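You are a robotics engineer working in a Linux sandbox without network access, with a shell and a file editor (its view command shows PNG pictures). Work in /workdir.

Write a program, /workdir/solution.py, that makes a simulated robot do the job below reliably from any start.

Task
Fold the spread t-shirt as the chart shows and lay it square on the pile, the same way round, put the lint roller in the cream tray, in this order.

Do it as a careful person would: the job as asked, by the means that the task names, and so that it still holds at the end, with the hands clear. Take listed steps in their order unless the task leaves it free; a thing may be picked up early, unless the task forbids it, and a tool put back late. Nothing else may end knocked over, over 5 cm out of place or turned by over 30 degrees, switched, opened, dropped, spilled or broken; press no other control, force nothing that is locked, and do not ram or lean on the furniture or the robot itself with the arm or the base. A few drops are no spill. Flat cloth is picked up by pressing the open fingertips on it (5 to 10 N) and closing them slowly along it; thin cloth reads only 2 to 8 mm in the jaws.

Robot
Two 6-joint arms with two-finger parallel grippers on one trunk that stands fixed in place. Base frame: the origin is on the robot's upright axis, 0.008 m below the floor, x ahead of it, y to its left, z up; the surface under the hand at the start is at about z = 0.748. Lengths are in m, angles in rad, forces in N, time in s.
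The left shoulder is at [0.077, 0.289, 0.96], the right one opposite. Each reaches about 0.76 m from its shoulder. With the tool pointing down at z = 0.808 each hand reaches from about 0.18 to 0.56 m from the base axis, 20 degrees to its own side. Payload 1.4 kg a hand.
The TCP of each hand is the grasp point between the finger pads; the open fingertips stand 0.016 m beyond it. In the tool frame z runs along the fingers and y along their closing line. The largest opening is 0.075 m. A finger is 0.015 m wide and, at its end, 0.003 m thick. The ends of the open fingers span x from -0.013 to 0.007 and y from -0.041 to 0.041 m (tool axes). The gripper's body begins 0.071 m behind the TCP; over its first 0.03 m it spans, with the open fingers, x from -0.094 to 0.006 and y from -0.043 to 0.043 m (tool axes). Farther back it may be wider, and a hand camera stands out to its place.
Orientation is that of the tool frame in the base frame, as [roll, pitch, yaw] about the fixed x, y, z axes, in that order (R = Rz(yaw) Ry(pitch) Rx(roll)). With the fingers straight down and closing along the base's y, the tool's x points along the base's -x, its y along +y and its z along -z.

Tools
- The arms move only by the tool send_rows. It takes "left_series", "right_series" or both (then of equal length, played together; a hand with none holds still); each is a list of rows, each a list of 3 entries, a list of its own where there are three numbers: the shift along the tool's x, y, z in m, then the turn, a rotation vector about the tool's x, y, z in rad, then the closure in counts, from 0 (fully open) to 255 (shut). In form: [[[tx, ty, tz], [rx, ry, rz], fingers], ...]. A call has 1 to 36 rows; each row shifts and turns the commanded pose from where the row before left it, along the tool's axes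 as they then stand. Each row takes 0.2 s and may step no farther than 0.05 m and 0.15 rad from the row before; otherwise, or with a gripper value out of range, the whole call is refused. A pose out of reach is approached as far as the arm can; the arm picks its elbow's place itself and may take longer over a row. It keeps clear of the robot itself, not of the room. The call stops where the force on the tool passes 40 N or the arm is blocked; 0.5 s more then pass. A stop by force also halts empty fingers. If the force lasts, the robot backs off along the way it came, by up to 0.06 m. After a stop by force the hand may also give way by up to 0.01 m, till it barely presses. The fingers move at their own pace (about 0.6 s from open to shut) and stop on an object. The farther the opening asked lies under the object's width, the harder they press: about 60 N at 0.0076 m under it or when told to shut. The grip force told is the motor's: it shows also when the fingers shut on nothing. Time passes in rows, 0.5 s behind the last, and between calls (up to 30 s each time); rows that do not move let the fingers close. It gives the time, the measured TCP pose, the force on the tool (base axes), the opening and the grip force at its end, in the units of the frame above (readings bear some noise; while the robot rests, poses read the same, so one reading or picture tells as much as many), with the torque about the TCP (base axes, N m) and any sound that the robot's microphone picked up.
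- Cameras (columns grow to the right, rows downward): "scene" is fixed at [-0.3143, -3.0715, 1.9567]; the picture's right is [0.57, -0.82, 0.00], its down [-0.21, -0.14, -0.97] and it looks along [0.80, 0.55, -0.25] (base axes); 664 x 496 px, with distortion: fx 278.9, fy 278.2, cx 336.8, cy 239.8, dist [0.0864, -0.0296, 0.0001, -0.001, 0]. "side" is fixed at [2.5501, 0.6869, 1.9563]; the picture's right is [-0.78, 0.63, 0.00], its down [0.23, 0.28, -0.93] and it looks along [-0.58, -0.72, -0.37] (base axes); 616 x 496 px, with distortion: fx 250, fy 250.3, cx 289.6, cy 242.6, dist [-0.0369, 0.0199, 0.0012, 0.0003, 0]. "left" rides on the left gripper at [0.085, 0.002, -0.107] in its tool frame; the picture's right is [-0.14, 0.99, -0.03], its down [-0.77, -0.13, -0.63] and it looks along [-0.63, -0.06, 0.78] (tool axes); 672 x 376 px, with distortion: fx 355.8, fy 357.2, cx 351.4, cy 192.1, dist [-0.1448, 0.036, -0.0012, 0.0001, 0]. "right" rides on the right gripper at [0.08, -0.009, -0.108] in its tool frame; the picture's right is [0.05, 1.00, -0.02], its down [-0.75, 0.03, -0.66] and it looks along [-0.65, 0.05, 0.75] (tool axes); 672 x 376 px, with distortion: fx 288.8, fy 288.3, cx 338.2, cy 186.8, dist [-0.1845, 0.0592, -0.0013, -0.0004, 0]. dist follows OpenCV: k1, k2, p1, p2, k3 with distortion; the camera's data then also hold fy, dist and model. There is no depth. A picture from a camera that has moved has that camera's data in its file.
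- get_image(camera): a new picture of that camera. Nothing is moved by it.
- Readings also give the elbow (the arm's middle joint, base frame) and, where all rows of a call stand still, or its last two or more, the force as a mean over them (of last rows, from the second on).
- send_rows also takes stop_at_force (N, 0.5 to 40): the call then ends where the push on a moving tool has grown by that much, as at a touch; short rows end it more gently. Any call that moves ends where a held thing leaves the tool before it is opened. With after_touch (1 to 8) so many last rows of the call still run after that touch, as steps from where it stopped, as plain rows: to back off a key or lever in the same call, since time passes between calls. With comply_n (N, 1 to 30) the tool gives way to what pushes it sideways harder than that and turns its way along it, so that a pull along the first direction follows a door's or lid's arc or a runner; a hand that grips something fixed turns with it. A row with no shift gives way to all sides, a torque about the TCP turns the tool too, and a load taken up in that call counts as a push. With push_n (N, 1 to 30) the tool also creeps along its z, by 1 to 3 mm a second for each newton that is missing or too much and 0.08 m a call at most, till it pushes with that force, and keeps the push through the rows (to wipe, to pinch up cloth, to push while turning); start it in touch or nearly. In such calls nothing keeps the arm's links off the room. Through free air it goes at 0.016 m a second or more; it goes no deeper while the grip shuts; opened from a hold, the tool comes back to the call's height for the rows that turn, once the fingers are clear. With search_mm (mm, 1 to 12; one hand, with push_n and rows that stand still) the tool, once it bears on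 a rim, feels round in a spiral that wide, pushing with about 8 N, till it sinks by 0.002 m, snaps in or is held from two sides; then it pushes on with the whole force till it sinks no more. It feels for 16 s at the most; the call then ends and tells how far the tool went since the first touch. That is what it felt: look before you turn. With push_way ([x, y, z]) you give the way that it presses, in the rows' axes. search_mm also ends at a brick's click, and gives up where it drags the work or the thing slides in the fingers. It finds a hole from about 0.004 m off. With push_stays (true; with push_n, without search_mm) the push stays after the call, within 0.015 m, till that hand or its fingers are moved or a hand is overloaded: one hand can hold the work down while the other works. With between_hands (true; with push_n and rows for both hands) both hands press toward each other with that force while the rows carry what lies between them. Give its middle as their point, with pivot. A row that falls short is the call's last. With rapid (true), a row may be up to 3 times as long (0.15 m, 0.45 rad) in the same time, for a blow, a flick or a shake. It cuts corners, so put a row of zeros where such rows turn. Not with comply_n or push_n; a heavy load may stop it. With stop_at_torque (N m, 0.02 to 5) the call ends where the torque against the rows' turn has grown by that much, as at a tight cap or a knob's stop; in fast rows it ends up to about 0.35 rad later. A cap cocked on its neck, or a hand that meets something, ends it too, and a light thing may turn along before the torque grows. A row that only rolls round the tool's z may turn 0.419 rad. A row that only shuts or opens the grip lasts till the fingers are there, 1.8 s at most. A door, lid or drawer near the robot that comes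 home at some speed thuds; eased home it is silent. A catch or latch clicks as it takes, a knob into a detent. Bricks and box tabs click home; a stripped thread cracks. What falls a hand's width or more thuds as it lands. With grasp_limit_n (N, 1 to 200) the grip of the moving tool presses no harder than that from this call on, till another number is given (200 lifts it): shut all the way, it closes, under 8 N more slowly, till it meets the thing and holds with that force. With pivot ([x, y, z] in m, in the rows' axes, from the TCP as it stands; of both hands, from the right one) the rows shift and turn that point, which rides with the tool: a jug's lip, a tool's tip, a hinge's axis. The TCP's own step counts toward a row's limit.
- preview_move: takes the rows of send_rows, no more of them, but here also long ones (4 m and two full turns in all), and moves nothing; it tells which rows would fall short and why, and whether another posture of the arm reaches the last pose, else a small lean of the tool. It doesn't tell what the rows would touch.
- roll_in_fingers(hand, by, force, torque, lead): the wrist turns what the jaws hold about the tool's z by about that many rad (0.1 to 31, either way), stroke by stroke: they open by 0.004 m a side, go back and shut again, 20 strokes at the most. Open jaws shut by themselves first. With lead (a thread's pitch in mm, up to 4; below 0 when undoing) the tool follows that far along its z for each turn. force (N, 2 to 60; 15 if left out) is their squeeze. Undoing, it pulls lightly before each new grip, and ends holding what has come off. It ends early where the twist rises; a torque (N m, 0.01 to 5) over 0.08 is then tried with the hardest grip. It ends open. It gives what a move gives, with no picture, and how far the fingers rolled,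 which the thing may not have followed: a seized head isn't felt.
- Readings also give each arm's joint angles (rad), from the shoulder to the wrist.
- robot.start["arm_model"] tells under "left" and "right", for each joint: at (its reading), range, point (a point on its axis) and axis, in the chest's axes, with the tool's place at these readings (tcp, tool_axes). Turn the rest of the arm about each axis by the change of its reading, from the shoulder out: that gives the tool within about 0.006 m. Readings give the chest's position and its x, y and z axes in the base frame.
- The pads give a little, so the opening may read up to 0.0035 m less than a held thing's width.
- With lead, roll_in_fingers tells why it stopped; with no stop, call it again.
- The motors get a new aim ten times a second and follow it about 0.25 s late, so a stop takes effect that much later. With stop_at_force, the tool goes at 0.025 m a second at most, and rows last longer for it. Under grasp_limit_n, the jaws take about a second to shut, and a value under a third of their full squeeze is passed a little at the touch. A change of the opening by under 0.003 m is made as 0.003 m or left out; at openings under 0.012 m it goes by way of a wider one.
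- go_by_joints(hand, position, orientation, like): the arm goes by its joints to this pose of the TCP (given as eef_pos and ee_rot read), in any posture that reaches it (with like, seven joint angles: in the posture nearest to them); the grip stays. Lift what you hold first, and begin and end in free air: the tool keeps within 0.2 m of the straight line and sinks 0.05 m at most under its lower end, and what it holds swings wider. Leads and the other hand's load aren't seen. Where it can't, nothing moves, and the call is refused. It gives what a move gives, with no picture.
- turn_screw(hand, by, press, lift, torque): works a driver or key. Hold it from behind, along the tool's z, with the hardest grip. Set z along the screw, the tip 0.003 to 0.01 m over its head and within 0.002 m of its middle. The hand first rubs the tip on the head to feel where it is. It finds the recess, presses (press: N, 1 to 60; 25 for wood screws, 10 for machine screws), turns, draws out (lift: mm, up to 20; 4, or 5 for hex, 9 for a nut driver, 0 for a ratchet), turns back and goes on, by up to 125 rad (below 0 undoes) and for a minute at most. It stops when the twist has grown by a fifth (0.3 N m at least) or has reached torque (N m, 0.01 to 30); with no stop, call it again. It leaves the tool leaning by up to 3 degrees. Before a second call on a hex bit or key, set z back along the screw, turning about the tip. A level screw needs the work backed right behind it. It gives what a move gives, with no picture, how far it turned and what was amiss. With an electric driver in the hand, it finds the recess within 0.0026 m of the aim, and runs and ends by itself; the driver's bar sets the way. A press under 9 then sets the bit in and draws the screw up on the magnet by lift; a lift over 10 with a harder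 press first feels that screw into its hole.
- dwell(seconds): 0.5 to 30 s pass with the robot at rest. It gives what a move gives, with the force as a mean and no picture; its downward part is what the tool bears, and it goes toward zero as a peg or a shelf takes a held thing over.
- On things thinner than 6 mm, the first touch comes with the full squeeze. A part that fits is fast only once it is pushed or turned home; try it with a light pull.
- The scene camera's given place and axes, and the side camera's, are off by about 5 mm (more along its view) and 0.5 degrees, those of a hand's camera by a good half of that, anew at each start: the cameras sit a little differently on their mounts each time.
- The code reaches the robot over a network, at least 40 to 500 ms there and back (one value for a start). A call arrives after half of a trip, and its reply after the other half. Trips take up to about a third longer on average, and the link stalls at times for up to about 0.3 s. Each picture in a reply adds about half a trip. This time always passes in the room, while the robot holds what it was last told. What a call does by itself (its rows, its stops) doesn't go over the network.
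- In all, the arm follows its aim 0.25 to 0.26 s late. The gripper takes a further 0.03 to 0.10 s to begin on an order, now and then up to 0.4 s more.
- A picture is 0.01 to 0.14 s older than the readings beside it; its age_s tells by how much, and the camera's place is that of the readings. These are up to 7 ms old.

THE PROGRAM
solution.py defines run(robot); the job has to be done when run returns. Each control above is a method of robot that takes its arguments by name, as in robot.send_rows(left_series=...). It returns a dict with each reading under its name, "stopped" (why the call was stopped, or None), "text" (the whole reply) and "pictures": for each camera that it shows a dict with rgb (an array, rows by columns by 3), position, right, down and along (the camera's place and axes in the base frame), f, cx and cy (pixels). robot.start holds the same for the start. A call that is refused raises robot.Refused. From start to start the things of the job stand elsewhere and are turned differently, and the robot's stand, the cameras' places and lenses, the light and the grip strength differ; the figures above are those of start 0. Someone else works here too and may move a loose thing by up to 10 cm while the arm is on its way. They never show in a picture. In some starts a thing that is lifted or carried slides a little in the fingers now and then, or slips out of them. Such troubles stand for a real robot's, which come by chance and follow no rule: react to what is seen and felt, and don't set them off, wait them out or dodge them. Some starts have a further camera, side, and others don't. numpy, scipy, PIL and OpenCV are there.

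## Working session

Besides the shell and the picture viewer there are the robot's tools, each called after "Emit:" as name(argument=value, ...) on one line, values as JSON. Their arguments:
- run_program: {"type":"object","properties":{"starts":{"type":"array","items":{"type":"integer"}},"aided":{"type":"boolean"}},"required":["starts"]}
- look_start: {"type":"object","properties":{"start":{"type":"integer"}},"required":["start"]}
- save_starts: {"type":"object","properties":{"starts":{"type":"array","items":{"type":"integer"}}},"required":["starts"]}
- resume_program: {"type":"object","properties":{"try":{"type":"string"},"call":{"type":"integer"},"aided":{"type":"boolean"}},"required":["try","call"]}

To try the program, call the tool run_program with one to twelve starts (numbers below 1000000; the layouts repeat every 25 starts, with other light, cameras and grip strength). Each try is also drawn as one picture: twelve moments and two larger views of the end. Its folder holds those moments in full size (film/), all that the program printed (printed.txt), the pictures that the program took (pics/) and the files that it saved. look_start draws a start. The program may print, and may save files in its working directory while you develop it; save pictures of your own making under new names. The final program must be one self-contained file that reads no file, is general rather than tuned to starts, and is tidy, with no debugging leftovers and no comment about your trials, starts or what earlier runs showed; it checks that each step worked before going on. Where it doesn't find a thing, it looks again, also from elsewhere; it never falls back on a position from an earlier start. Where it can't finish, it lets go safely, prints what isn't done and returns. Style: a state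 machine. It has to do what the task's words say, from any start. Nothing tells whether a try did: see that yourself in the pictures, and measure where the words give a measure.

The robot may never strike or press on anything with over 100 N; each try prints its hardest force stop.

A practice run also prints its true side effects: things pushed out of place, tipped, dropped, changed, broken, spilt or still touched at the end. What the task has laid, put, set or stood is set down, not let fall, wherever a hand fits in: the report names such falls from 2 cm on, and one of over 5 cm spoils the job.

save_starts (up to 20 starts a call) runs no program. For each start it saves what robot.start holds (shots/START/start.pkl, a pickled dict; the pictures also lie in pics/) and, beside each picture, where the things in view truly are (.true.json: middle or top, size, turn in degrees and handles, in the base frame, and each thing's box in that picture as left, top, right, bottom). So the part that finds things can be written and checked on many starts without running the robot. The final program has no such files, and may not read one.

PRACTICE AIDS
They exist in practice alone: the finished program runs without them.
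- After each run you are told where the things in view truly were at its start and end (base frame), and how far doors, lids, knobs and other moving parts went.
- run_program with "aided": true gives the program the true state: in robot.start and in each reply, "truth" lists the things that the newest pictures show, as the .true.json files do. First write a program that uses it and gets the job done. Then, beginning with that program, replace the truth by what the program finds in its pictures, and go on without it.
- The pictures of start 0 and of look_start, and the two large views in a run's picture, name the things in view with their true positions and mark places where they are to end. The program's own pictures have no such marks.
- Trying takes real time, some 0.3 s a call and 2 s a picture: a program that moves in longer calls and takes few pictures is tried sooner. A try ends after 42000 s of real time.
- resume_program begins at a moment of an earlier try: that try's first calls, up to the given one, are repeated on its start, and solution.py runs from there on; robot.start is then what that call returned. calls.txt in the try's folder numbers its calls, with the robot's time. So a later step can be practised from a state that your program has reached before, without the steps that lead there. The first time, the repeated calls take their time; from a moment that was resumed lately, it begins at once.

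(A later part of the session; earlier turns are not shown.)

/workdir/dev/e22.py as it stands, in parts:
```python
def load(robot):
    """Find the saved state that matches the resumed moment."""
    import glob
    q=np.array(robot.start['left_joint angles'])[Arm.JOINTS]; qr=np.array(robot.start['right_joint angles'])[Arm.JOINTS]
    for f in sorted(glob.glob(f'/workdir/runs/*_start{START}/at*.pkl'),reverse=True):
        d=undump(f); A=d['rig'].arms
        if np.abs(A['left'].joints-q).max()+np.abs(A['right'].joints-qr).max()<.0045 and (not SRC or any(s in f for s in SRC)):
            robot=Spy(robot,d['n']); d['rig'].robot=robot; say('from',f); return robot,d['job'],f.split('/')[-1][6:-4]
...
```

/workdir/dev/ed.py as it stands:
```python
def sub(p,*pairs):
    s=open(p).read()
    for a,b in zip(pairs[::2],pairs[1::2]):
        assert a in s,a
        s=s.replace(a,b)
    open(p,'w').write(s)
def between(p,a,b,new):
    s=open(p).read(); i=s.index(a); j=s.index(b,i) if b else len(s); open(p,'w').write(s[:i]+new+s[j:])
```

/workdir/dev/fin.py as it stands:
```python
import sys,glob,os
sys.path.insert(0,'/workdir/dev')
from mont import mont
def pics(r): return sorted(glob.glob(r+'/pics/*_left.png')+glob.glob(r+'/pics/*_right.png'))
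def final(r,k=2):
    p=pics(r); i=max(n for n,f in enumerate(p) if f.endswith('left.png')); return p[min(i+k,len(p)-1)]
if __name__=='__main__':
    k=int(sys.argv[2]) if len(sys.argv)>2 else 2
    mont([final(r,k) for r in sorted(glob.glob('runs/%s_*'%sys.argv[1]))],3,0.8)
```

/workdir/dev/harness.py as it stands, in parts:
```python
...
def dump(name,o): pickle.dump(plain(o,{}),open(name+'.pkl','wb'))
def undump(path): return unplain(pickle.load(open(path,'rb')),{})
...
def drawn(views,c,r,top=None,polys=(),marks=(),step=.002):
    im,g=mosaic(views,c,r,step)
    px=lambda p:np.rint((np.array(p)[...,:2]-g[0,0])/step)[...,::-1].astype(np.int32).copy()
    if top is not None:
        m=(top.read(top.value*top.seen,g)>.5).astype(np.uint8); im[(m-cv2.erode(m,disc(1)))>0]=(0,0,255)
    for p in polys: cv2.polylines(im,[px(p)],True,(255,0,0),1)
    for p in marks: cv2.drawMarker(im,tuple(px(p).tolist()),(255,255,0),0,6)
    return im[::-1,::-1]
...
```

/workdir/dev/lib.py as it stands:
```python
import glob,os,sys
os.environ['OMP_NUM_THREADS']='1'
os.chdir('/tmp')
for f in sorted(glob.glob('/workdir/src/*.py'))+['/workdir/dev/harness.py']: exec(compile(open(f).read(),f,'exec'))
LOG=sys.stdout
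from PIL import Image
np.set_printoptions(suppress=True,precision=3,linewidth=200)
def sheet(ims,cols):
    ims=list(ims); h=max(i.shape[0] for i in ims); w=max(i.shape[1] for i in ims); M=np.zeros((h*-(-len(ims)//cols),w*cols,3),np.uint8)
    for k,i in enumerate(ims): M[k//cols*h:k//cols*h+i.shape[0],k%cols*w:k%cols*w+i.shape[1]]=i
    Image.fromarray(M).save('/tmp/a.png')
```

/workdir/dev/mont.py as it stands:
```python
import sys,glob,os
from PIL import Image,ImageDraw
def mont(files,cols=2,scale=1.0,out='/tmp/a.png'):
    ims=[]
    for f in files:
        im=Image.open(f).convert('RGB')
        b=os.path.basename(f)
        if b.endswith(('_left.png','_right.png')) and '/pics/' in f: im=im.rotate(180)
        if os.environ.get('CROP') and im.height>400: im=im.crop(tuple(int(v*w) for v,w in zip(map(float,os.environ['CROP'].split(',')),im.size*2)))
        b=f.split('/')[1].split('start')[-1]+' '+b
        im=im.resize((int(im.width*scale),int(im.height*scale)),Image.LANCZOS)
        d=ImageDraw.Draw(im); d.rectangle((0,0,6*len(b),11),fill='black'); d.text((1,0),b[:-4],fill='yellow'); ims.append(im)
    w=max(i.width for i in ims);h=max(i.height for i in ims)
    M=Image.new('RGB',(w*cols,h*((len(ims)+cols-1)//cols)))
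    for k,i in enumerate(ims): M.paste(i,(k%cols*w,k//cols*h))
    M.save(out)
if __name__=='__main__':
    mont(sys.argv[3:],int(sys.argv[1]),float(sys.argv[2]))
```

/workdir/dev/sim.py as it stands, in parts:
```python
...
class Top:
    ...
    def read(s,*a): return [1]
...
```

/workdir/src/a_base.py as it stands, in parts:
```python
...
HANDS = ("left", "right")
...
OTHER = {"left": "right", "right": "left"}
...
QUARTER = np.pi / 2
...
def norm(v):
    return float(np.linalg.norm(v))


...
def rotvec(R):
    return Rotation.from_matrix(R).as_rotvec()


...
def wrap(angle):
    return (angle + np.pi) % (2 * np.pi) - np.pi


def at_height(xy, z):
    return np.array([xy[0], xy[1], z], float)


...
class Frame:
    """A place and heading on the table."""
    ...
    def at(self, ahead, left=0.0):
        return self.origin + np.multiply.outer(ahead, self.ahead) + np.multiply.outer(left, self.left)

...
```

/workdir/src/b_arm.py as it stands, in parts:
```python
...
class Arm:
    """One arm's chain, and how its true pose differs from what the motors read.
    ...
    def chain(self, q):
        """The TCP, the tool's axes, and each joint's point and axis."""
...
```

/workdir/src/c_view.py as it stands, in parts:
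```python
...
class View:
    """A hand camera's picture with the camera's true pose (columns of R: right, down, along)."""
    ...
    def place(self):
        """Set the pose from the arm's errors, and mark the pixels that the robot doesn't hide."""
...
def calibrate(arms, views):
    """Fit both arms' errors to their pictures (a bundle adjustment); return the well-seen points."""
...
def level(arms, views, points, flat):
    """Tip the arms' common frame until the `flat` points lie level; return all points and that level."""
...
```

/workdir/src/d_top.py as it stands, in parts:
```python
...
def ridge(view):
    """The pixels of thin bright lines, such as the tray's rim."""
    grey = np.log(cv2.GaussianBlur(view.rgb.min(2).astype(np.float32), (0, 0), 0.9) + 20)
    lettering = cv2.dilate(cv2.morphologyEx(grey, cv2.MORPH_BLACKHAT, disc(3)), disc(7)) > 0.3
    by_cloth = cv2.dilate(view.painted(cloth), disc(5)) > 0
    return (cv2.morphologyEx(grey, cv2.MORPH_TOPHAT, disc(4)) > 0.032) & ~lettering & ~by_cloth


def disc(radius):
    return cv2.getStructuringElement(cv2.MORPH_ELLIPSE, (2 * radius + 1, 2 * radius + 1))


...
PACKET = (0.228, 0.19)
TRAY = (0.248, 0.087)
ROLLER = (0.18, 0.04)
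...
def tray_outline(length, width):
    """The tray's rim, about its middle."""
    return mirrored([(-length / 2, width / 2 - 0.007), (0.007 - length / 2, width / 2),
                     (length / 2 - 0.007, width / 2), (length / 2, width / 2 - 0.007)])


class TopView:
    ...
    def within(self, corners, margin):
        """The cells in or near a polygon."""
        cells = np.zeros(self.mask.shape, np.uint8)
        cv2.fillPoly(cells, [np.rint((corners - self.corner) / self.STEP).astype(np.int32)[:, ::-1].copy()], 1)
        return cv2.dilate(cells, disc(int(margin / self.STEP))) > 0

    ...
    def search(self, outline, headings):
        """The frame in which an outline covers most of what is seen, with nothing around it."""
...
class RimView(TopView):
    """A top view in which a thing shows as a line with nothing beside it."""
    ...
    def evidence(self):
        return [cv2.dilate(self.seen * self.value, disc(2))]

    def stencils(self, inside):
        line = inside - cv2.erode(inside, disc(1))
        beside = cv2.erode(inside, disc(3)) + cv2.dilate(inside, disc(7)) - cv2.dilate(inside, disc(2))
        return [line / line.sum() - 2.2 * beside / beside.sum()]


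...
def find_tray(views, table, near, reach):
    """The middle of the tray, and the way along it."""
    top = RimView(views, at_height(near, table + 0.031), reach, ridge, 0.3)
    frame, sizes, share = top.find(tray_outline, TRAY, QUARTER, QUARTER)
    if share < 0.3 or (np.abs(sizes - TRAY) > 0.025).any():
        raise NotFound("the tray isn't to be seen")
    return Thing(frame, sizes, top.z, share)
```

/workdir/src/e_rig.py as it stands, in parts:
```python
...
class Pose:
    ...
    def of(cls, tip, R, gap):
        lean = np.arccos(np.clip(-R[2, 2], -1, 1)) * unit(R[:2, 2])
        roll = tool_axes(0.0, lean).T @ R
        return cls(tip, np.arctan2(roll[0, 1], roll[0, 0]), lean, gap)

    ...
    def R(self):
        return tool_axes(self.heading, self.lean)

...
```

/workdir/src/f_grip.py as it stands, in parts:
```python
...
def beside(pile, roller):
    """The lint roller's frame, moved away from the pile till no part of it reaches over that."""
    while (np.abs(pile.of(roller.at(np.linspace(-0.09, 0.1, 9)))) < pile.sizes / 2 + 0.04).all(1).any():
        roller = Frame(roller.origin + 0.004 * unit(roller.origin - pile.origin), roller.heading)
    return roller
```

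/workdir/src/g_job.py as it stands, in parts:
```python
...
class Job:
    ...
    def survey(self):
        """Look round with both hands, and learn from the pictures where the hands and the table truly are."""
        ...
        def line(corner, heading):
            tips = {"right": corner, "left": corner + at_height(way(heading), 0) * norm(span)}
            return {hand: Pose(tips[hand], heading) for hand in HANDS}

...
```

```bash
cd /workdir; python3 dev/fin.py 049; cp /tmp/a.png /tmp/fin049.png; for s in 216 217 218 221 222; do echo == $s; cat runs/049_start$s/printed.txt | cut -c1-120; grep get_image runs/049_start$s/calls.txt | awk '$1>205{printf "%s ",$1}'; echo; ls runs/049_start$s/pics/*.png | tail -n +36 | xargs -n1 basename | sed 's/_right.png/r/; s/_left.png/l/' | tr '\n' ' '; echo; done
```

```text
== 216
The shirt lies on the pile, within 17 mm of its edges.
lay_roller: the tray has been moved
lay_roller: the arms can't get to [[0.81, -0.17, 0.8]]
The lint roller lies in the tray.
208 211 214 217 220 223 226 229 232 240 249 252 255 258 259 262 263 266 267 270 271 274 275 278 279 282 283 286 287 290 293 296 299 302 305 308 311 314 317 320 323 326 335 346 349 352 355 358 361 364 378 381 384 387 390 393 396 405 414 417 420 421 424 427 
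162r 165r 169r 174l 178l 181l 231l 237r 240r 243r 246r 249r 253r 256r 259r 262r 265r 274r 283r 287r 290r 293l 294r 297l 298r 301l 302r 305l 306r 309l 311r 314l 315r 318l 319r 322l 323r 326r 329r 333r 336r 339r 342r 345r 348r 351r 355r 358r 361r 364r 374r 385r 389r 392r 395r 398r 401r 404r 419r 422r 425r 428r 431r 435r 438r 447r 457r 460r 463r 464r 467r 470r 
== 217
The shirt lies on the pile, within 14 mm of its edges.
lay_roller: stopped in row 9 (right hand): the held thing left the tool; the commanded pose is now the measured one
take_roller: the right hand hasn't got a proper hold
The lint roller lies in the tray.
208 211 214 217 220 223 226 229 232 242 245 248 251 254 257 260 272 275 278 281 284 287 290 298 307 310 313 314 317 320 
161r 165r 168r 174l 177l 180l 230l 236r 239r 242r 245r 249r 252r 255r 258r 261r 265r 275r 278r 282r 285r 288r 291r 294r 307r 310r 313r 316r 320r 323r 326r 334r 344r 347r 350r 351r 354r 358r 
== 218
The shirt lies on the pile, within 9 mm of its edges.
The lint roller lies in the tray.
208 211 214 215 218 219 222 223 226 227 230 231 234 235 238 239 242 243 246 249 252 255 258 261 264 272 281 284 287 288 291 294 
163r 166r 170r 175l 179l 182l 232l 237r 241r 244r 247l 248r 251l 252r 255l 256r 260l 261r 264l 265r 268l 269r 272l 273r 276l 277r 281r 284r 287r 290r 293r 297r 300r 308r 318r 321r 324r 325r 328r 332r 
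== 221
The shirt lies on the pile, within 15 mm of its edges.
lay_roller: stopped in row 5 (right hand): the held thing left the tool; the commanded pose is now the measured one
The lint roller lies in the tray.
208 211 214 217 220 223 226 229 232 242 245 248 251 254 257 260 268 277 280 283 284 287 290 
163r 167r 170r 176l 179l 182l 232l 237r 240r 244r 247r 250r 253r 256r 260r 263r 266r 277r 280r 283r 286r 289r 293r 296r 304r 314r 317r 320r 321r 324r 328r 
== 222
The shirt lies on the pile, within 13 mm of its edges.
take_roller: the right hand hasn't got a proper hold
The lint roller lies in the tray.
208 211 214 217 220 223 226 229 232 244 247 250 253 256 259 262 270 279 282 285 286 289 292 
165r 169r 172r 178l 181l 184l 234l 239r 242r 246r 249r 252r 255r 258r 262r 265r 268r 281r 284r 287r 290r 294r 297r 300r 309r 318r 321r 324r 325r 329r 332r 
```

View /tmp/fin049.png

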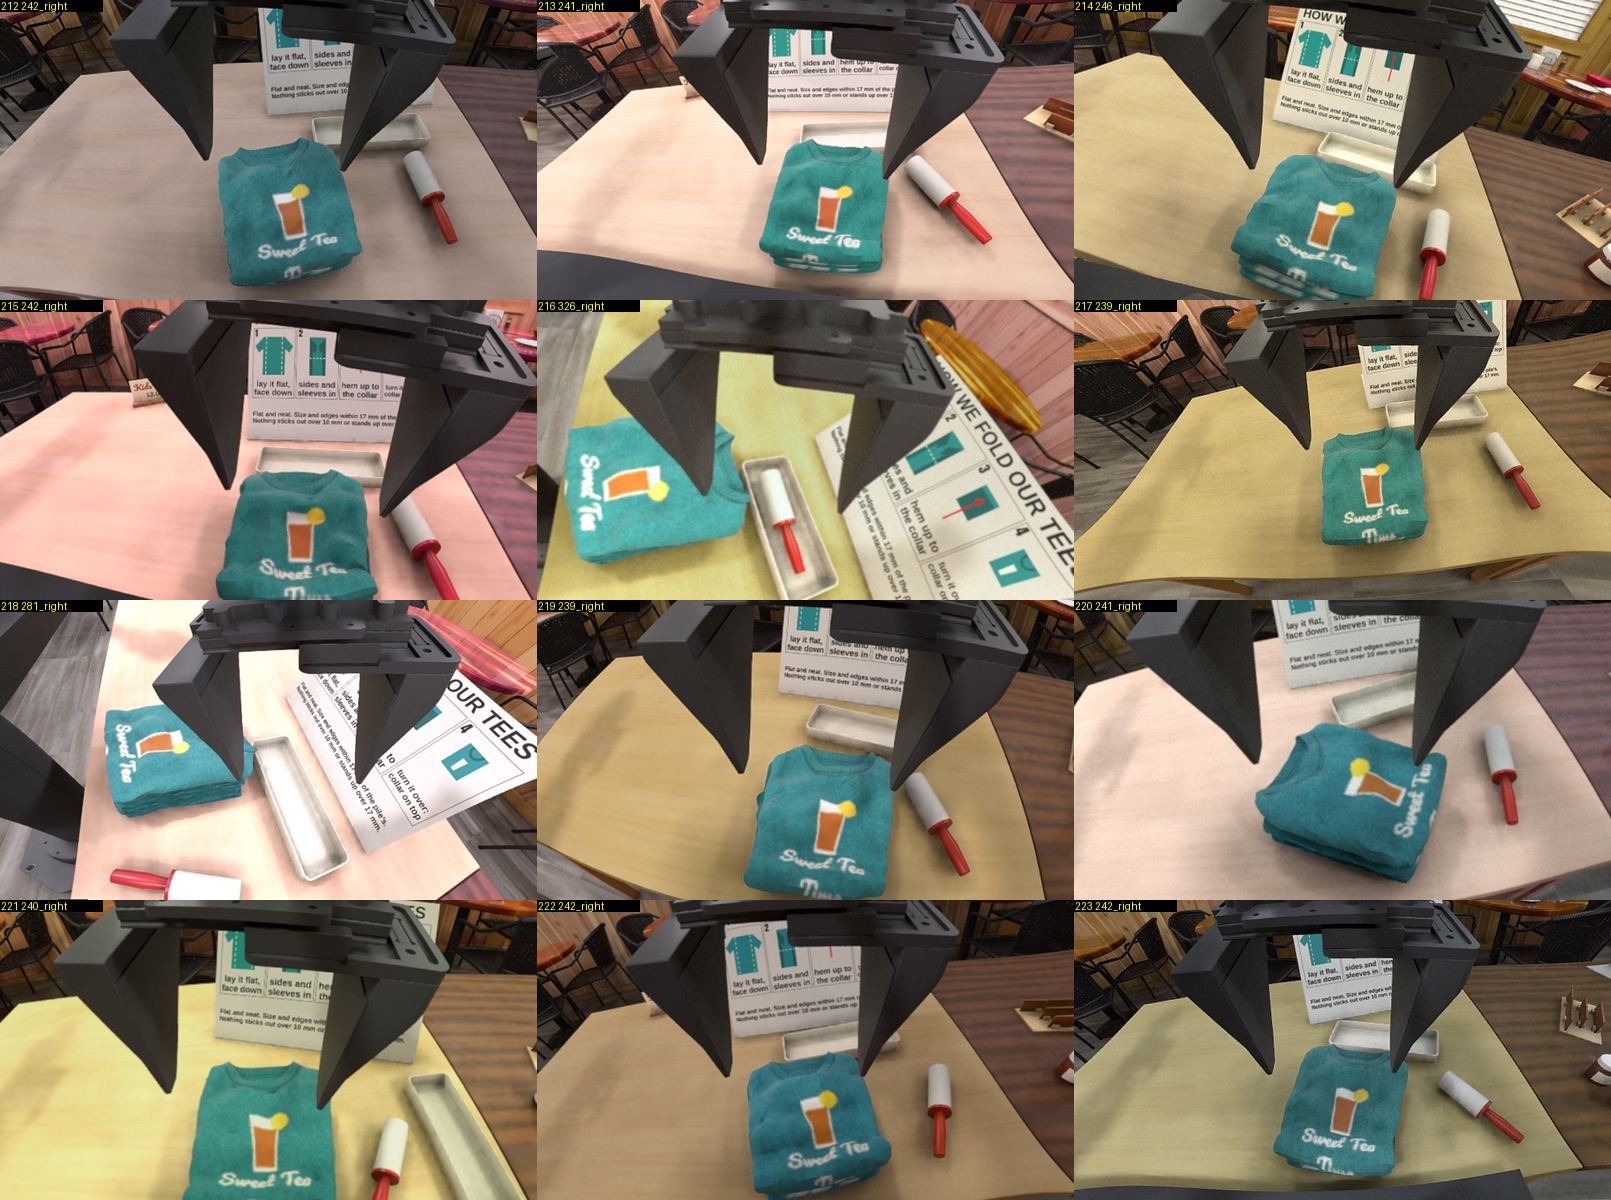

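```bash
cd /workdir; cat runs/049_start216/pics/283_right.json | tr -d ' \n' | cut -c1-600; echo; cat > /tmp/r2.py <<'E'
exec(open('/workdir/dev/lib.py').read())
class V:
    def __init__(s,f): s.rgb=np.array(Image.open(f).convert('RGB')); s.clear=np.ones(s.rgb.shape[:2],bool); s.paints={}
    painted=View.painted
ims=[]
for f in ['216/pics/283','216/pics/287','216/pics/290','218/pics/237','218/pics/241','218/pics/244']:
    v=V(f'/workdir/runs/049_start{f}_right.png'); im=v.rgb.copy(); im[ridge(v)]=(255,0,255); ims.append(im)
sheet(ims,3)
E
python3 /tmp/r2.py
```

```text
{"position":[0.4863,-0.3915,1.1393],"right":[-0.9085,0.2236,-0.353],"down":[-0.0028,0.8415,0.5401],"along":[0.4178,0.4917,-0.764],"f":313.9,"cx":337.9,"cy":180.8,"fy":313.8,"dist":[-0.1715,0.0419,-0.0002,-0.0022,0],"model":"radial","age_s":0.033}
```

View /tmp/a.png

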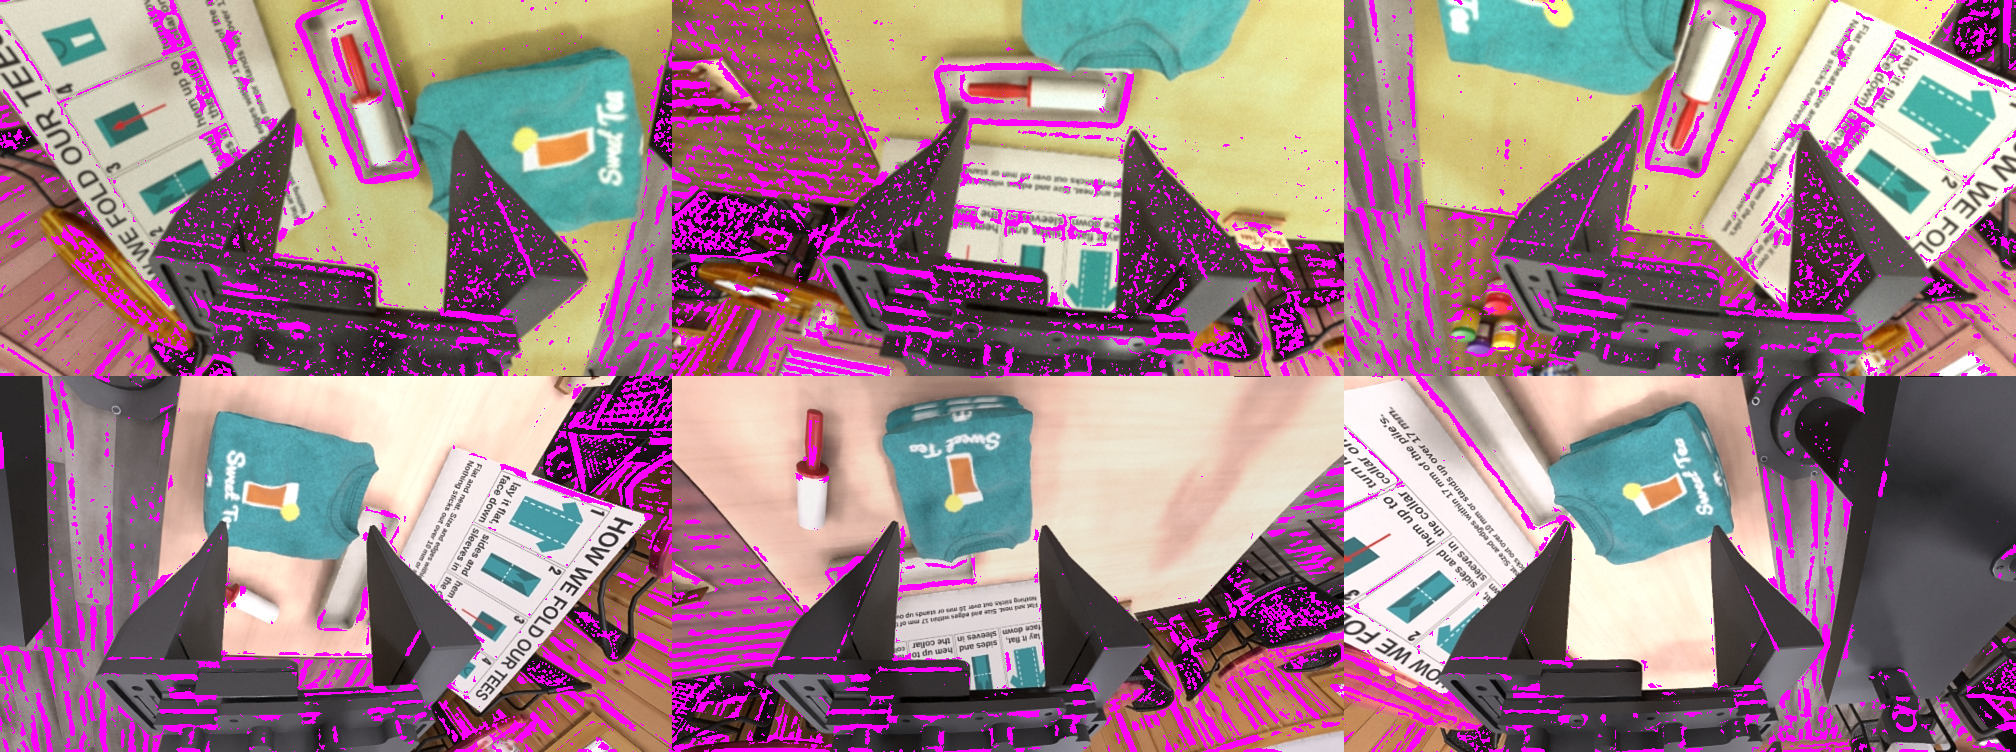

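Emit:
save_starts(starts=[216,217,218,221,222])

```text
shots/216: start.pkl, pics/000_scene.true.json, pics/000_right.true.json, pics/000_left.true.json, pics/000_side.true.json
shots/217: start.pkl, pics/000_scene.true.json, pics/000_right.true.json, pics/000_left.true.json, pics/000_side.true.json
shots/218: start.pkl, pics/000_scene.true.json, pics/000_right.true.json, pics/000_left.true.json, pics/000_side.true.json
shots/221: start.pkl, pics/000_scene.true.json, pics/000_right.true.json, pics/000_left.true.json, pics/000_side.true.json
shots/222: start.pkl, pics/000_scene.true.json, pics/000_right.true.json, pics/000_left.true.json, pics/000_side.true.json
```

```bash
cd /workdir; cat > dev/rebuild.py <<'E'
exec(open('/workdir/dev/lib.py').read())
import json
def one(R):
    s=int(R.split('start')[1]); st=pickle.load(open(f'/workdir/shots/{s}/start.pkl','rb'))
    arms={h:Arm(st,h) for h in HANDS}; mounts={h:View(st['pictures'][h],arms[h],arms[OTHER[h]]).mount for h in HANDS}
    views={}; fs=[f for f in sorted(glob.glob(R+'/pics/*.json')) if 'true' not in f and re.search('(left|right).json',f) and '/000_' not in f]
    for f in fs:
        h='left' if 'left' in f else 'right'; a=arms[h]; P=json.load(open(f)); P['rgb']=np.array(Image.open(f[:-4]+'png').convert('RGB'))
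        A=Rotation.from_matrix(np.array([P[k] for k in('right','down','along')]).T).as_matrix()
        def res(q):
            p,Rr=a.chain(q)[:2]; return np.r_[p+Rr@mounts[h][0]-P['position'],.3*rotvec(Rr@mounts[h][1]@A.T)]
        r=min((least_squares(res,np.clip(q0,a.low,a.high),bounds=(a.low-.2,a.high+.1)) for q0 in (a.joints,np.array([0,.5,1.5,1,QUARTER,0]))),key=lambda r:r.cost)
        a.joints=r.x; a.opening=.075; views[int(os.path.basename(f)[:3])]=View(P,a,arms[OTHER[h]])
    L=list(views.values()); S=L[:18]
    for l,r in zip(S[::2],S[1::2]): l.other_joints=r.joints; l.place()
    pts=calibrate(arms,S); flat=pts[(np.abs(pts-(.5,.2,.75))<(.25,.25,.1)).all(1)]; flat=flat[np.abs(flat[:,2]-np.median(flat[:,2]))<.008]
    table=level(arms,S,pts,flat)[1]-.004
    for v in L[18:]: v.place()
    dump(R+'/rebuilt',dict(views=views,table=table)); return s,table,len(L)
from multiprocessing import Pool
print(Pool(2).map(one,sys.argv[1:]))
E
python3 dev/rebuild.py /workdir/runs/049_start{216,217,218,221,222}
cat > /tmp/r3.py <<'E'
exec(open('/workdir/dev/lib.py').read())
def t(d,ns,near,f=find_tray,reach=.24):
    V=[d['views'][n] for n in ns]
    try: x=f(V,d['table'],near,reach); print(ns[0],f.__name__,x.origin,round(np.degrees(x.heading)),x.sizes,round(x.z-d['table'],3),round(x.share,2))
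    except NotFound as e: print(ns[0],e)
    return V
d=undump('/workdir/runs/049_start216/rebuilt.pkl'); K=sorted(d['views']); ims=[]
for ns,near,r in [((246,249,253),(.62,-.27),.24),((283,287,290),(.62,-.27),.24),([k for k in K if 292<k<324],(.46,-.34),.36),((326,329,333),(.62,-.27),.24),((345,348,351),(.62,-.27),.24),((385,389,392),(.62,-.27),.24),((419,422,425),(.62,-.27),.24)]:
    V=t(d,ns,near,reach=r)
    top=RimView(V,at_height(near,d['table']+.031),r,ridge,.3); F=top.search(tray_outline(*TRAY),np.arange(0,np.pi,.08))
    ims.append(drawn(V,at_height(near,top.z),r,top,[F.at(*tray_outline(*TRAY).T)],step=r/180))
d=undump('/workdir/runs/049_start218/rebuilt.pkl'); K=sorted(d['views'])
for ns,near,r in [(K[:18],(.46,-.34),.36),([k for k in K if 246<k<278],(.46,-.34),.36),((281,284,287),(.63,-.27),.24)]:
    V=t(d,ns,near,reach=r)
    top=RimView(V,at_height(near,d['table']+.031),r,ridge,.3); F=top.search(tray_outline(*TRAY),np.arange(0,np.pi,.08))
    ims.append(drawn(V,at_height(near,top.z),r,top,[F.at(*tray_outline(*TRAY).T)],step=r/180))
sheet(ims,5)
E
python3 /tmp/r3.py
```

```text
[(216, np.float64(0.7426487689805187), 103), (217, np.float64(0.7368635196878132), 69), (218, np.float64(0.7390439771333926), 71), (221, np.float64(0.7440896300483397), 62), (222, np.float64(0.749125260113182), 62)]
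246 find_tray [ 0.626 -0.272] 97 [0.241 0.089] 0.031 0.94
283 the tray isn't to be seen
293 find_tray [ 0.623 -0.271] 97 [0.247 0.095] 0.031 0.78
326 find_tray [ 0.818 -0.193] 91 [0.252 0.084] 0.031 0.53
345 find_tray [ 0.626 -0.272] 98 [0.247 0.09 ] 0.031 0.97
385 find_tray [ 0.613 -0.271] 103 [0.24  0.094] 0.031 0.83
419 find_tray [ 0.614 -0.273] 104 [0.247 0.088] 0.031 0.82
3 the tray isn't to be seen
247 find_tray [ 0.641 -0.28 ] 94 [0.245 0.086] 0.031 0.67
281 find_tray [ 0.636 -0.267] 96 [0.271 0.089] 0.031 0.94
```

View /tmp/a.png

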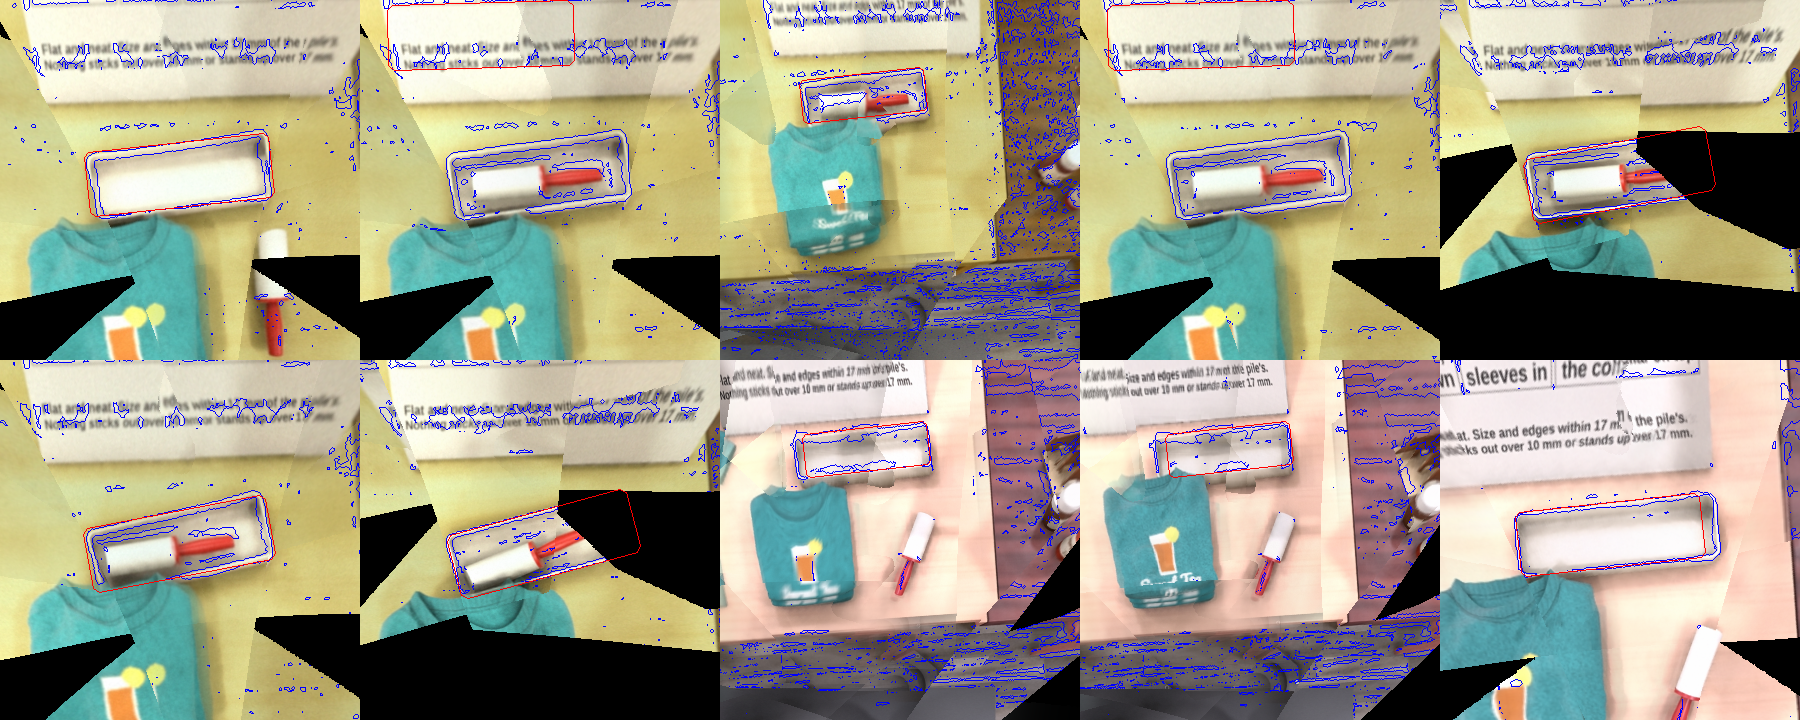

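Emit:
save_starts(starts=[100,101,102,103,104,105,106,107,108,109,110,111,212,213,214,215,219,220,223])

```text
shots/100: start.pkl, pics/000_scene.true.json, pics/000_right.true.json, pics/000_left.true.json, pics/000_side.true.json
shots/101: start.pkl, pics/000_scene.true.json, pics/000_right.true.json, pics/000_left.true.json, pics/000_side.true.json
shots/102: start.pkl, pics/000_scene.true.json, pics/000_right.true.json, pics/000_left.true.json, pics/000_side.true.json
shots/103: start.pkl, pics/000_scene.true.json, pics/000_right.true.json, pics/000_left.true.json, pics/000_side.true.json
shots/104: start.pkl, pics/000_scene.true.json, pics/000_right.true.json, pics/000_left.true.json, pics/000_side.true.json
shots/105: start.pkl, pics/000_scene.true.json, pics/000_right.true.json, pics/000_left.true.json, pics/000_side.true.json
shots/106: start.pkl, pics/000_scene.true.json, pics/000_right.true.json, pics/000_left.true.json, pics/000_side.true.json
shots/107: start.pkl, pics/000_scene.true.json, pics/000_right.true.json, pics/000_left.true.json, pics/000_side.true.json
shots/108: start.pkl, pics/000_scene.true.json, pics/000_right.true.json, pics/000_left.true.json, pics/000_side.true.json
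shots/109: start.pkl, pics/000_scene.true.json, pics/000_right.true.json, pics/000_left.true.json, pics/000_side.true.json
shots/110: start.pkl, pics/000_scene.true.json, pics/000_right.true.json, pics/000_left.true.json, pics/000_side.true.json
shots/111: start.pkl, pics/000_scene.true.json, pics/000_right.true.json, pics/000_left.true.json, pics/000_side.true.json
shots/212: start.pkl, pics/000_scene.true.json, pics/000_right.true.json, pics/000_left.true.json, pics/000_side.true.json
shots/213: start.pkl, pics/000_scene.true.json, pics/000_right.true.json, pics/000_left.true.json, pics/000_side.true.json
shots/214: start.pkl, pics/000_scene.true.json, pics/000_right.true.json, pics/000_left.true.json, pics/000_side.true.json
shots/215: start.pkl, pics/000_scene.true.json, pics/000_right.true.json, pics/000_left.true.json, pics/000_side.true.json
shots/219: start.pkl, pics/000_scene.true.json, pics/000_right.true.json, pics/000_left.true.json, pics/000_side.true.json
shots/220: start.pkl, pics/000_scene.true.json, pics/000_right.true.json, pics/000_left.true.json, pics/000_side.true.json
shots/223: start.pkl, pics/000_scene.true.json, pics/000_right.true.json, pics/000_left.true.json, pics/000_side.true.json
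```

```bash
cd /workdir; python3 dev/rebuild.py /workdir/runs/049_start{212,213,214,215,219,220,223} /workdir/runs/034_start1* | cut -c1-100; ls runs/*/survey.pkl | wc -l; ls runs/*/v*_check_roller.pkl | cut -d/ -f2 | sort -u | wc -l;  ls runs/*/v*_take_roller.pkl | cut -d/ -f2 | sort -u | wc -l; ls runs/*/survey.pkl | sed 's/.*start//; s/\/.*//' | sort -un | wc -l; nproc; free -g | head -2
```

```text
[(212, np.float64(0.7422168444129382), 55), (213, np.float64(0.7506318415225587), 55), (214, np.floa
158
62
71
84
2
               total        used        free      shared  buff/cache   available
Mem:               3           0           1           0           1           3
```

```bash
cd /workdir; cat > dev/trayset.py <<'E'
exec(open('/workdir/dev/lib.py').read())
from multiprocessing import Pool
def cases():
    T={}; C=[]; seen=set()
    for f in sorted(glob.glob('/workdir/runs/*/survey.pkl'),reverse=True):
        s=int(re.findall(r'start(\d+)',f)[0]); R=os.path.dirname(f)
        for kind,g in (('over',[f]),('empty',sorted(glob.glob(R+'/v*_take_roller.pkl'))),('full',sorted(glob.glob(R+'/v*_check_roller.pkl')))):
            if g and (s,kind) not in seen: seen.add((s,kind)); C.append((kind,s,g[0],None))
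    for f in sorted(glob.glob('/workdir/runs/*/rebuilt.pkl')):
        s=int(re.findall(r'start(\d+)',f)[0]); C+=[('over',s,f,slice(0,18)),('empty',s,f,slice(-14,-11)),('full',s,f,slice(-6,-3))]
    f='/workdir/runs/049_start216/rebuilt.pkl'; C+=[('full',216,f,n) for n in ((283,287,290),(326,329,333),(385,389,392))]
    return C
def truths():
    if not os.path.exists('/tmp/T.pkl'):
        T={}
        for f in sorted(glob.glob('/workdir/runs/*/survey.pkl')):
            s=int(re.findall(r'start(\d+)',f)[0])%25
            if s not in T:
                t=[o for o in (pickle.load(open(f,'rb')).get('truth') or []) if o['name']=='cream tray']
                if t: T[s]=t[0]
        pickle.dump(T,open('/tmp/T.pkl','wb'))
    return pickle.load(open('/tmp/T.pkl','rb'))
T=truths()
def load(c):
    kind,s,f,sel=c; d=undump(f); V=d['views']
    if sel is not None: V=list(V.values())[sel] if isinstance(sel,slice) else [V[n] for n in sel]
    t=([o for o in (d.get('truth') or []) if o['name']=='cream tray'] or [T[s%25]])[0]
    c0=np.array(t['centre'][:2]); return V,d['table'],c0,np.radians(t['yaw']),(((.46,-.34),.36) if kind=='over' else (c0,.24))
E
cat > /tmp/r4.py <<'E'
exec(open('/workdir/dev/trayset.py').read())
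print(len(T),np.ptp([t['size'] for t in T.values()],axis=0),np.min([t['size'] for t in T.values()],0))
def pale(view):
    rgb=cv2.GaussianBlur(view.rgb.astype(np.float32),(0,0),.9); g=rgb.min(2)
    return (view.painted(ridge)>0)&(g>0.6*np.percentile(g[view.clear],97))
def one(c):
    try: V,table,c0,yaw,(near,r)=load(c)
    except KeyError: return None
    o={}
    for p in (ridge,pale):
        top=RimView(V,at_height(near,table+.031),r,p,.3); o[p.__name__]=(top.votes*top.seen*255).astype(np.uint8)
    return dict(c=c,c0=c0,yaw=yaw,corner=top.corner,seen=top.seen,n=len(V),**o)
D=[d for d in Pool(2).map(one,cases()) if d]; pickle.dump(D,open('/tmp/D.pkl','wb')); print(Counter((d['c'][0],d['n']) for d in D))
E
python3 /tmp/r4.py
```

```text
23 [0.036 0.013 0.004] [0.234 0.079 0.028]
Counter({('over', 18): 87, ('empty', 3): 80, ('full', 3): 77, ('over', 16): 16})
```

```bash
cd /workdir; cat > /tmp/r5.py <<'E'
exec(open('/workdir/dev/lib.py').read())
from multiprocessing import Pool
D=pickle.load(open('/tmp/D.pkl','rb'))
W=[(1.0,1.2),(0,1.2),(.5,1.2),(.5,.8),(.3,.8),(.3,.5),(.6,.5),(0,.8)]
def one(d):
    out={}
    for p in('ridge','pale'):
        v=d[p]/255.; val=np.clip(.5+(v-.3)/.6,0,1)*d['seen']; E=cv2.dilate(val,disc(2))[::3,::3].astype(np.float32)
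        g=d['corner']+.006*np.indices(E.shape).transpose(1,2,0); dist=np.linalg.norm(g-d['c0'],axis=2)
        best={}
        for sc in (.95,1,1.07):
          ol=tray_outline(*np.multiply(TRAY,sc)); half=int(np.linalg.norm(ol,axis=1).max()/.006)+6
          for h in np.arange(0,np.pi,.08):
            ins=np.zeros((2*half+1,)*2,np.uint8); cv2.fillPoly(ins,[(np.rint(Frame((0,0),h).at(*ol.T)/.006).astype(np.int32)+half)[:,::-1].copy()],1)
            K=[ins-cv2.erode(ins,disc(1)),cv2.erode(ins,disc(3)),cv2.dilate(ins,disc(7))-cv2.dilate(ins,disc(2))]
            L,I,O=[cv2.filter2D(E,-1,k/k.sum(),borderType=cv2.BORDER_CONSTANT) for k in K]
            ok=(dist<.03)&(abs(wrap(2*(h-d['yaw'])))<.35)
            for w in W:
                S=L-w[0]*I-w[1]*O
                for key in ([(p,w,1)] if sc==1 else [])+[(p,w,3)]:
                    b=best.setdefault(key,[-9,-9]); b[0]=max(b[0],S[ok].max() if ok.any() else -9); b[1]=max(b[1],S[dist>.05].max())
        out.update(best)
    return out
R=Pool(2).map(one,D); pickle.dump(R,open('/tmp/R.pkl','wb'))
for k in R[0]:
    s=''
    for kind in('over','empty','full'):
        m=np.sort([r[k][0]-r[k][1] for r,d in zip(R,D) if d['c'][0]==kind]); s+=f" {kind} {m[[0,1,2,4,8]].round(2)} {np.median(m):.2f}"
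    print(k,s)
E
time python3 /tmp/r5.py
```

```text
('ridge', (1.0, 1.2), 3)  over [-0.41  0.11  0.15  0.17  0.2 ] 0.33 empty [-0.1   0.25  0.27  0.28  0.33] 0.44 full [-0.19 -0.17 -0.15 -0.01  0.06] 0.23
('ridge', (0, 1.2), 3)  over [-0.47 -0.05  0.01  0.03  0.07] 0.20 empty [-0.01  0.05  0.14  0.18  0.23] 0.36 full [0.04 0.1  0.17 0.21 0.27] 0.36
('ridge', (0.5, 1.2), 3)  over [-0.44  0.13  0.13  0.16  0.21] 0.33 empty [-0.05  0.23  0.25  0.27  0.29] 0.41 full [-0.07 -0.02  0.    0.13  0.21] 0.34
('ridge', (0.5, 0.8), 3)  over [-0.45  0.09  0.14  0.14  0.17] 0.31 empty [-0.08  0.23  0.23  0.27  0.29] 0.39 full [-0.05 -0.02  0.03  0.1   0.22] 0.32
('ridge', (0.3, 0.8), 3)  over [-0.46  0.07  0.09  0.1   0.16] 0.28 empty [-0.06  0.21  0.21  0.24  0.28] 0.38 full [0.   0.03 0.1  0.15 0.24] 0.33
('ridge', (0.3, 0.5), 3)  over [-0.47  0.03  0.07  0.1   0.13] 0.25 empty [-0.08  0.18  0.21  0.24  0.27] 0.36 full [0.01 0.04 0.12 0.13 0.23] 0.31
('ridge', (0.6, 0.5), 3)  over [-0.45  0.05  0.09  0.13  0.16] 0.30 empty [-0.12  0.21  0.24  0.28  0.29] 0.39 full [-0.07 -0.04  0.01  0.05  0.19] 0.30
('ridge', (0, 0.8), 3)  over [-0.48 -0.05 -0.03 -0.02  0.03] 0.16 empty [-0.03  0.09  0.16  0.18  0.23] 0.35 full [0.07 0.12 0.2  0.23 0.26] 0.35
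('ridge', (1.0, 1.2), 1)  over [-0.43  0.08  0.09  0.11  0.15] 0.30 empty [-0.01  0.18  0.21  0.23  0.28] 0.39 full [-0.22 -0.17 -0.16  0.01  0.06] 0.22
('ridge', (0, 1.2), 1)  over [-0.47 -0.07 -0.05  0.03  0.05] 0.20 empty [-0.06  0.01  0.12  0.19  0.21] 0.33 full [0.01 0.06 0.1  0.19 0.24] 0.33
('ridge', (0.5, 1.2), 1)  over [-0.45  0.13  0.13  0.14  0.17] 0.31 empty [0.01 0.15 0.2  0.22 0.27] 0.36 full [-0.08 -0.06 -0.04  0.16  0.18] 0.31
('ridge', (0.5, 0.8), 1)  over [-0.46  0.07  0.1   0.14  0.16] 0.30 empty [-0.03  0.19  0.2   0.21  0.25] 0.36 full [-0.05 -0.02  0.    0.15  0.18] 0.28
('ridge', (0.3, 0.8), 1)  over [-0.47  0.08  0.09  0.1   0.13] 0.27 empty [-0.03  0.12  0.18  0.21  0.25] 0.34 full [-0.01  0.04  0.05  0.18  0.21] 0.29
('ridge', (0.3, 0.5), 1)  over [-0.47  0.05  0.05  0.08  0.12] 0.24 empty [-0.06  0.15  0.16  0.21  0.23] 0.33 full [0.01 0.06 0.07 0.17 0.2 ] 0.28
('ridge', (0.6, 0.5), 1)  over [-0.46  0.02  0.06  0.09  0.13] 0.29 empty [-0.06  0.16  0.19  0.22  0.25] 0.35 full [-0.04 -0.03  0.    0.12  0.14] 0.26
('ridge', (0, 0.8), 1)  over [-0.48 -0.08 -0.01 -0.    0.02] 0.16 empty [-0.03 -0.01  0.14  0.2   0.21] 0.32 full [0.04 0.09 0.14 0.2  0.23] 0.31
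('pale', (1.0, 1.2), 3)  over [-0.42  0.13  0.15  0.17  0.2 ] 0.35 empty [-0.08  0.27  0.27  0.28  0.32] 0.44 full [-0.1  -0.09 -0.09  0.05  0.16] 0.32
('pale', (0, 1.2), 3)  over [-0.52  0.01  0.07  0.11  0.18] 0.30 empty [-0.01  0.19  0.19  0.23  0.28] 0.37 full [0.11 0.11 0.23 0.27 0.28] 0.38
('pale', (0.5, 1.2), 3)  over [-0.47  0.12  0.15  0.16  0.22] 0.34 empty [-0.04  0.23  0.25  0.28  0.31] 0.41 full [0.   0.02 0.07 0.16 0.25] 0.37
('pale', (0.5, 0.8), 3)  over [-0.46  0.11  0.13  0.16  0.19] 0.32 empty [-0.07  0.23  0.23  0.27  0.3 ] 0.39 full [0.   0.01 0.07 0.13 0.23] 0.35
('pale', (0.3, 0.8), 3)  over [-0.48  0.1   0.11  0.13  0.17] 0.32 empty [-0.06  0.21  0.21  0.25  0.29] 0.38 full [0.05 0.06 0.14 0.18 0.26] 0.35
('pale', (0.3, 0.5), 3)  over [-0.48  0.08  0.08  0.14  0.15] 0.31 empty [-0.08  0.18  0.21  0.26  0.28] 0.37 full [0.04 0.05 0.14 0.15 0.22] 0.33
('pale', (0.6, 0.5), 3)  over [-0.45  0.07  0.09  0.13  0.17] 0.31 empty [-0.1   0.21  0.24  0.27  0.29] 0.39 full [-0.03 -0.01  0.04  0.09  0.21] 0.32
('pale', (0, 0.8), 3)  over [-0.51  0.02  0.06  0.12  0.16] 0.29 empty [-0.04  0.18  0.19  0.21  0.27] 0.35 full [0.11 0.11 0.24 0.25 0.27] 0.35
('pale', (1.0, 1.2), 1)  over [-0.44  0.08  0.1   0.13  0.16] 0.32 empty [0.04 0.18 0.21 0.23 0.28] 0.40 full [-0.16 -0.11 -0.08  0.08  0.1 ] 0.28
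('pale', (0, 1.2), 1)  over [-0.52  0.02  0.07  0.11  0.15] 0.29 empty [0.02 0.18 0.2  0.22 0.25] 0.34 full [0.04 0.08 0.14 0.21 0.26] 0.34
('pale', (0.5, 1.2), 1)  over [-0.48  0.12  0.15  0.16  0.17] 0.33 empty [0.04 0.19 0.22 0.24 0.26] 0.37 full [-0.02 -0.    0.01  0.18  0.22] 0.33
('pale', (0.5, 0.8), 1)  over [-0.47  0.07  0.11  0.14  0.16] 0.31 empty [-0.    0.18  0.19  0.24  0.25] 0.36 full [-0.01  0.01  0.03  0.18  0.21] 0.30
('pale', (0.3, 0.8), 1)  over [-0.48  0.1   0.1   0.13  0.16] 0.30 empty [-0.    0.17  0.19  0.22  0.25] 0.34 full [0.02 0.05 0.08 0.2  0.22] 0.31
('pale', (0.3, 0.5), 1)  over [-0.48  0.05  0.08  0.09  0.14] 0.29 empty [-0.04  0.14  0.19  0.21  0.24] 0.33 full [0.02 0.06 0.09 0.19 0.21] 0.29
('pale', (0.6, 0.5), 1)  over [-0.46  0.02  0.07  0.09  0.16] 0.30 empty [-0.03  0.16  0.17  0.22  0.25] 0.35 full [-0.01 -0.01  0.02  0.15  0.17] 0.28
('pale', (0, 0.8), 1)  over [-0.51  0.03  0.06  0.11  0.15] 0.28 empty [-0.02  0.14  0.2   0.22  0.23] 0.33 full [0.05 0.1  0.16 0.2  0.24] 0.31
real	1m32.866s
user	3m1.062s
sys	0m0.266s
```

```bash
cd /workdir; cat > /tmp/e.py <<'E'
import sys; sys.path.insert(0,'/workdir/dev')
from ed import *
sub('/workdir/src/d_top.py',
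'''    by_cloth = cv2.dilate(view.painted(cloth), disc(5)) > 0
    return (cv2.morphologyEx(grey, cv2.MORPH_TOPHAT, disc(4)) > 0.032) & ~lettering & ~by_cloth
''','''    by_cloth = cv2.dilate(view.painted(cloth), disc(5)) > 0
    bright = grey > np.percentile(grey[view.clear], 97) - 0.45
    return (cv2.morphologyEx(grey, cv2.MORPH_TOPHAT, disc(4)) > 0.032) & bright & ~lettering & ~by_cloth
''',
'TRAY = (0.248, 0.087)','TRAY = (0.252, 0.088)',
'''        return [cv2.dilate(self.seen * self.value, disc(2))]
''','''        """Lines count for less toward the border."""
        outward = np.linspace(-1, 1, len(self.grid)) ** 2
        return [cv2.dilate(self.seen * self.value, disc(2)) * (1 - 0.4 * np.add.outer(outward, outward))]
''',
'''        beside = cv2.erode(inside, disc(3)) + cv2.dilate(inside, disc(7)) - cv2.dilate(inside, disc(2))
        return [line / line.sum() - 2.2 * beside / beside.sum()]
''','''        within, around = cv2.erode(inside, disc(3)), cv2.dilate(inside, disc(7)) - cv2.dilate(inside, disc(2))
        return [line / line.sum() - 0.3 * within / within.sum() - around / around.sum()]
''',
'(np.abs(sizes - TRAY) > 0.025).any()','(np.abs(sizes - TRAY) > (0.035, 0.025)).any()')
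E
python3 /tmp/e.py; cat > /tmp/r6.py <<'E'
exec(open('/workdir/dev/trayset.py').read())
def one(c):
    try: V,table,c0,yaw,(near,r)=load(c)
    except KeyError: return []
    out=[]
    for sh in [(0,0)]+([(.06,0),(0,-.08),(-.05,.06)] if c[0]!='over' else []):
        try: x=find_tray(V,table,np.add(near,sh),r); e=Frame(c0,yaw).of(x.origin); out.append((c[0],c[1],c[2][14:17],sh,*np.rint(1e3*e).astype(int).tolist(),round(np.degrees(wrap(2*(x.heading-yaw))/2)),round(float(x.share),2),int(1e3*x.sizes[0])))
        except NotFound: out.append((c[0],c[1],c[2][14:17],sh,999,999,0,0,0))
    return out
R=sum(Pool(2).map(one,cases()),[]); bad=[r for r in R if abs(r[4])>20 or abs(r[5])>20 or abs(r[6])>6 or r[7]<.55]
print(len(R),len(bad),*bad[:30],sep='\n')
E
time python3 /tmp/r6.py
```

```text
731
9
('over', 9, '026', (0, 0), 3, 87, 0, 0.8, 255)
('empty', 216, '049', (0, 0), 2, -15, 7, 0.75, 252)
('empty', 216, '049', (0.06, 0), 2, -15, 7, 0.75, 252)
('empty', 216, '049', (0, -0.08), 2, -15, 7, 0.76, 253)
('empty', 216, '049', (-0.05, 0.06), 2, -15, 7, 0.76, 253)
('full', 216, '049', (0, 0), 4, -29, 2, 0.79, 239)
('full', 216, '049', (0.06, 0), 4, -29, 2, 0.79, 239)
('full', 216, '049', (0, -0.08), 4, -29, 2, 0.79, 239)
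('full', 216, '049', (-0.05, 0.06), 4, -29, 2, 0.79, 239)
real	0m56.329s
user	1m36.011s
sys	0m12.590s
```

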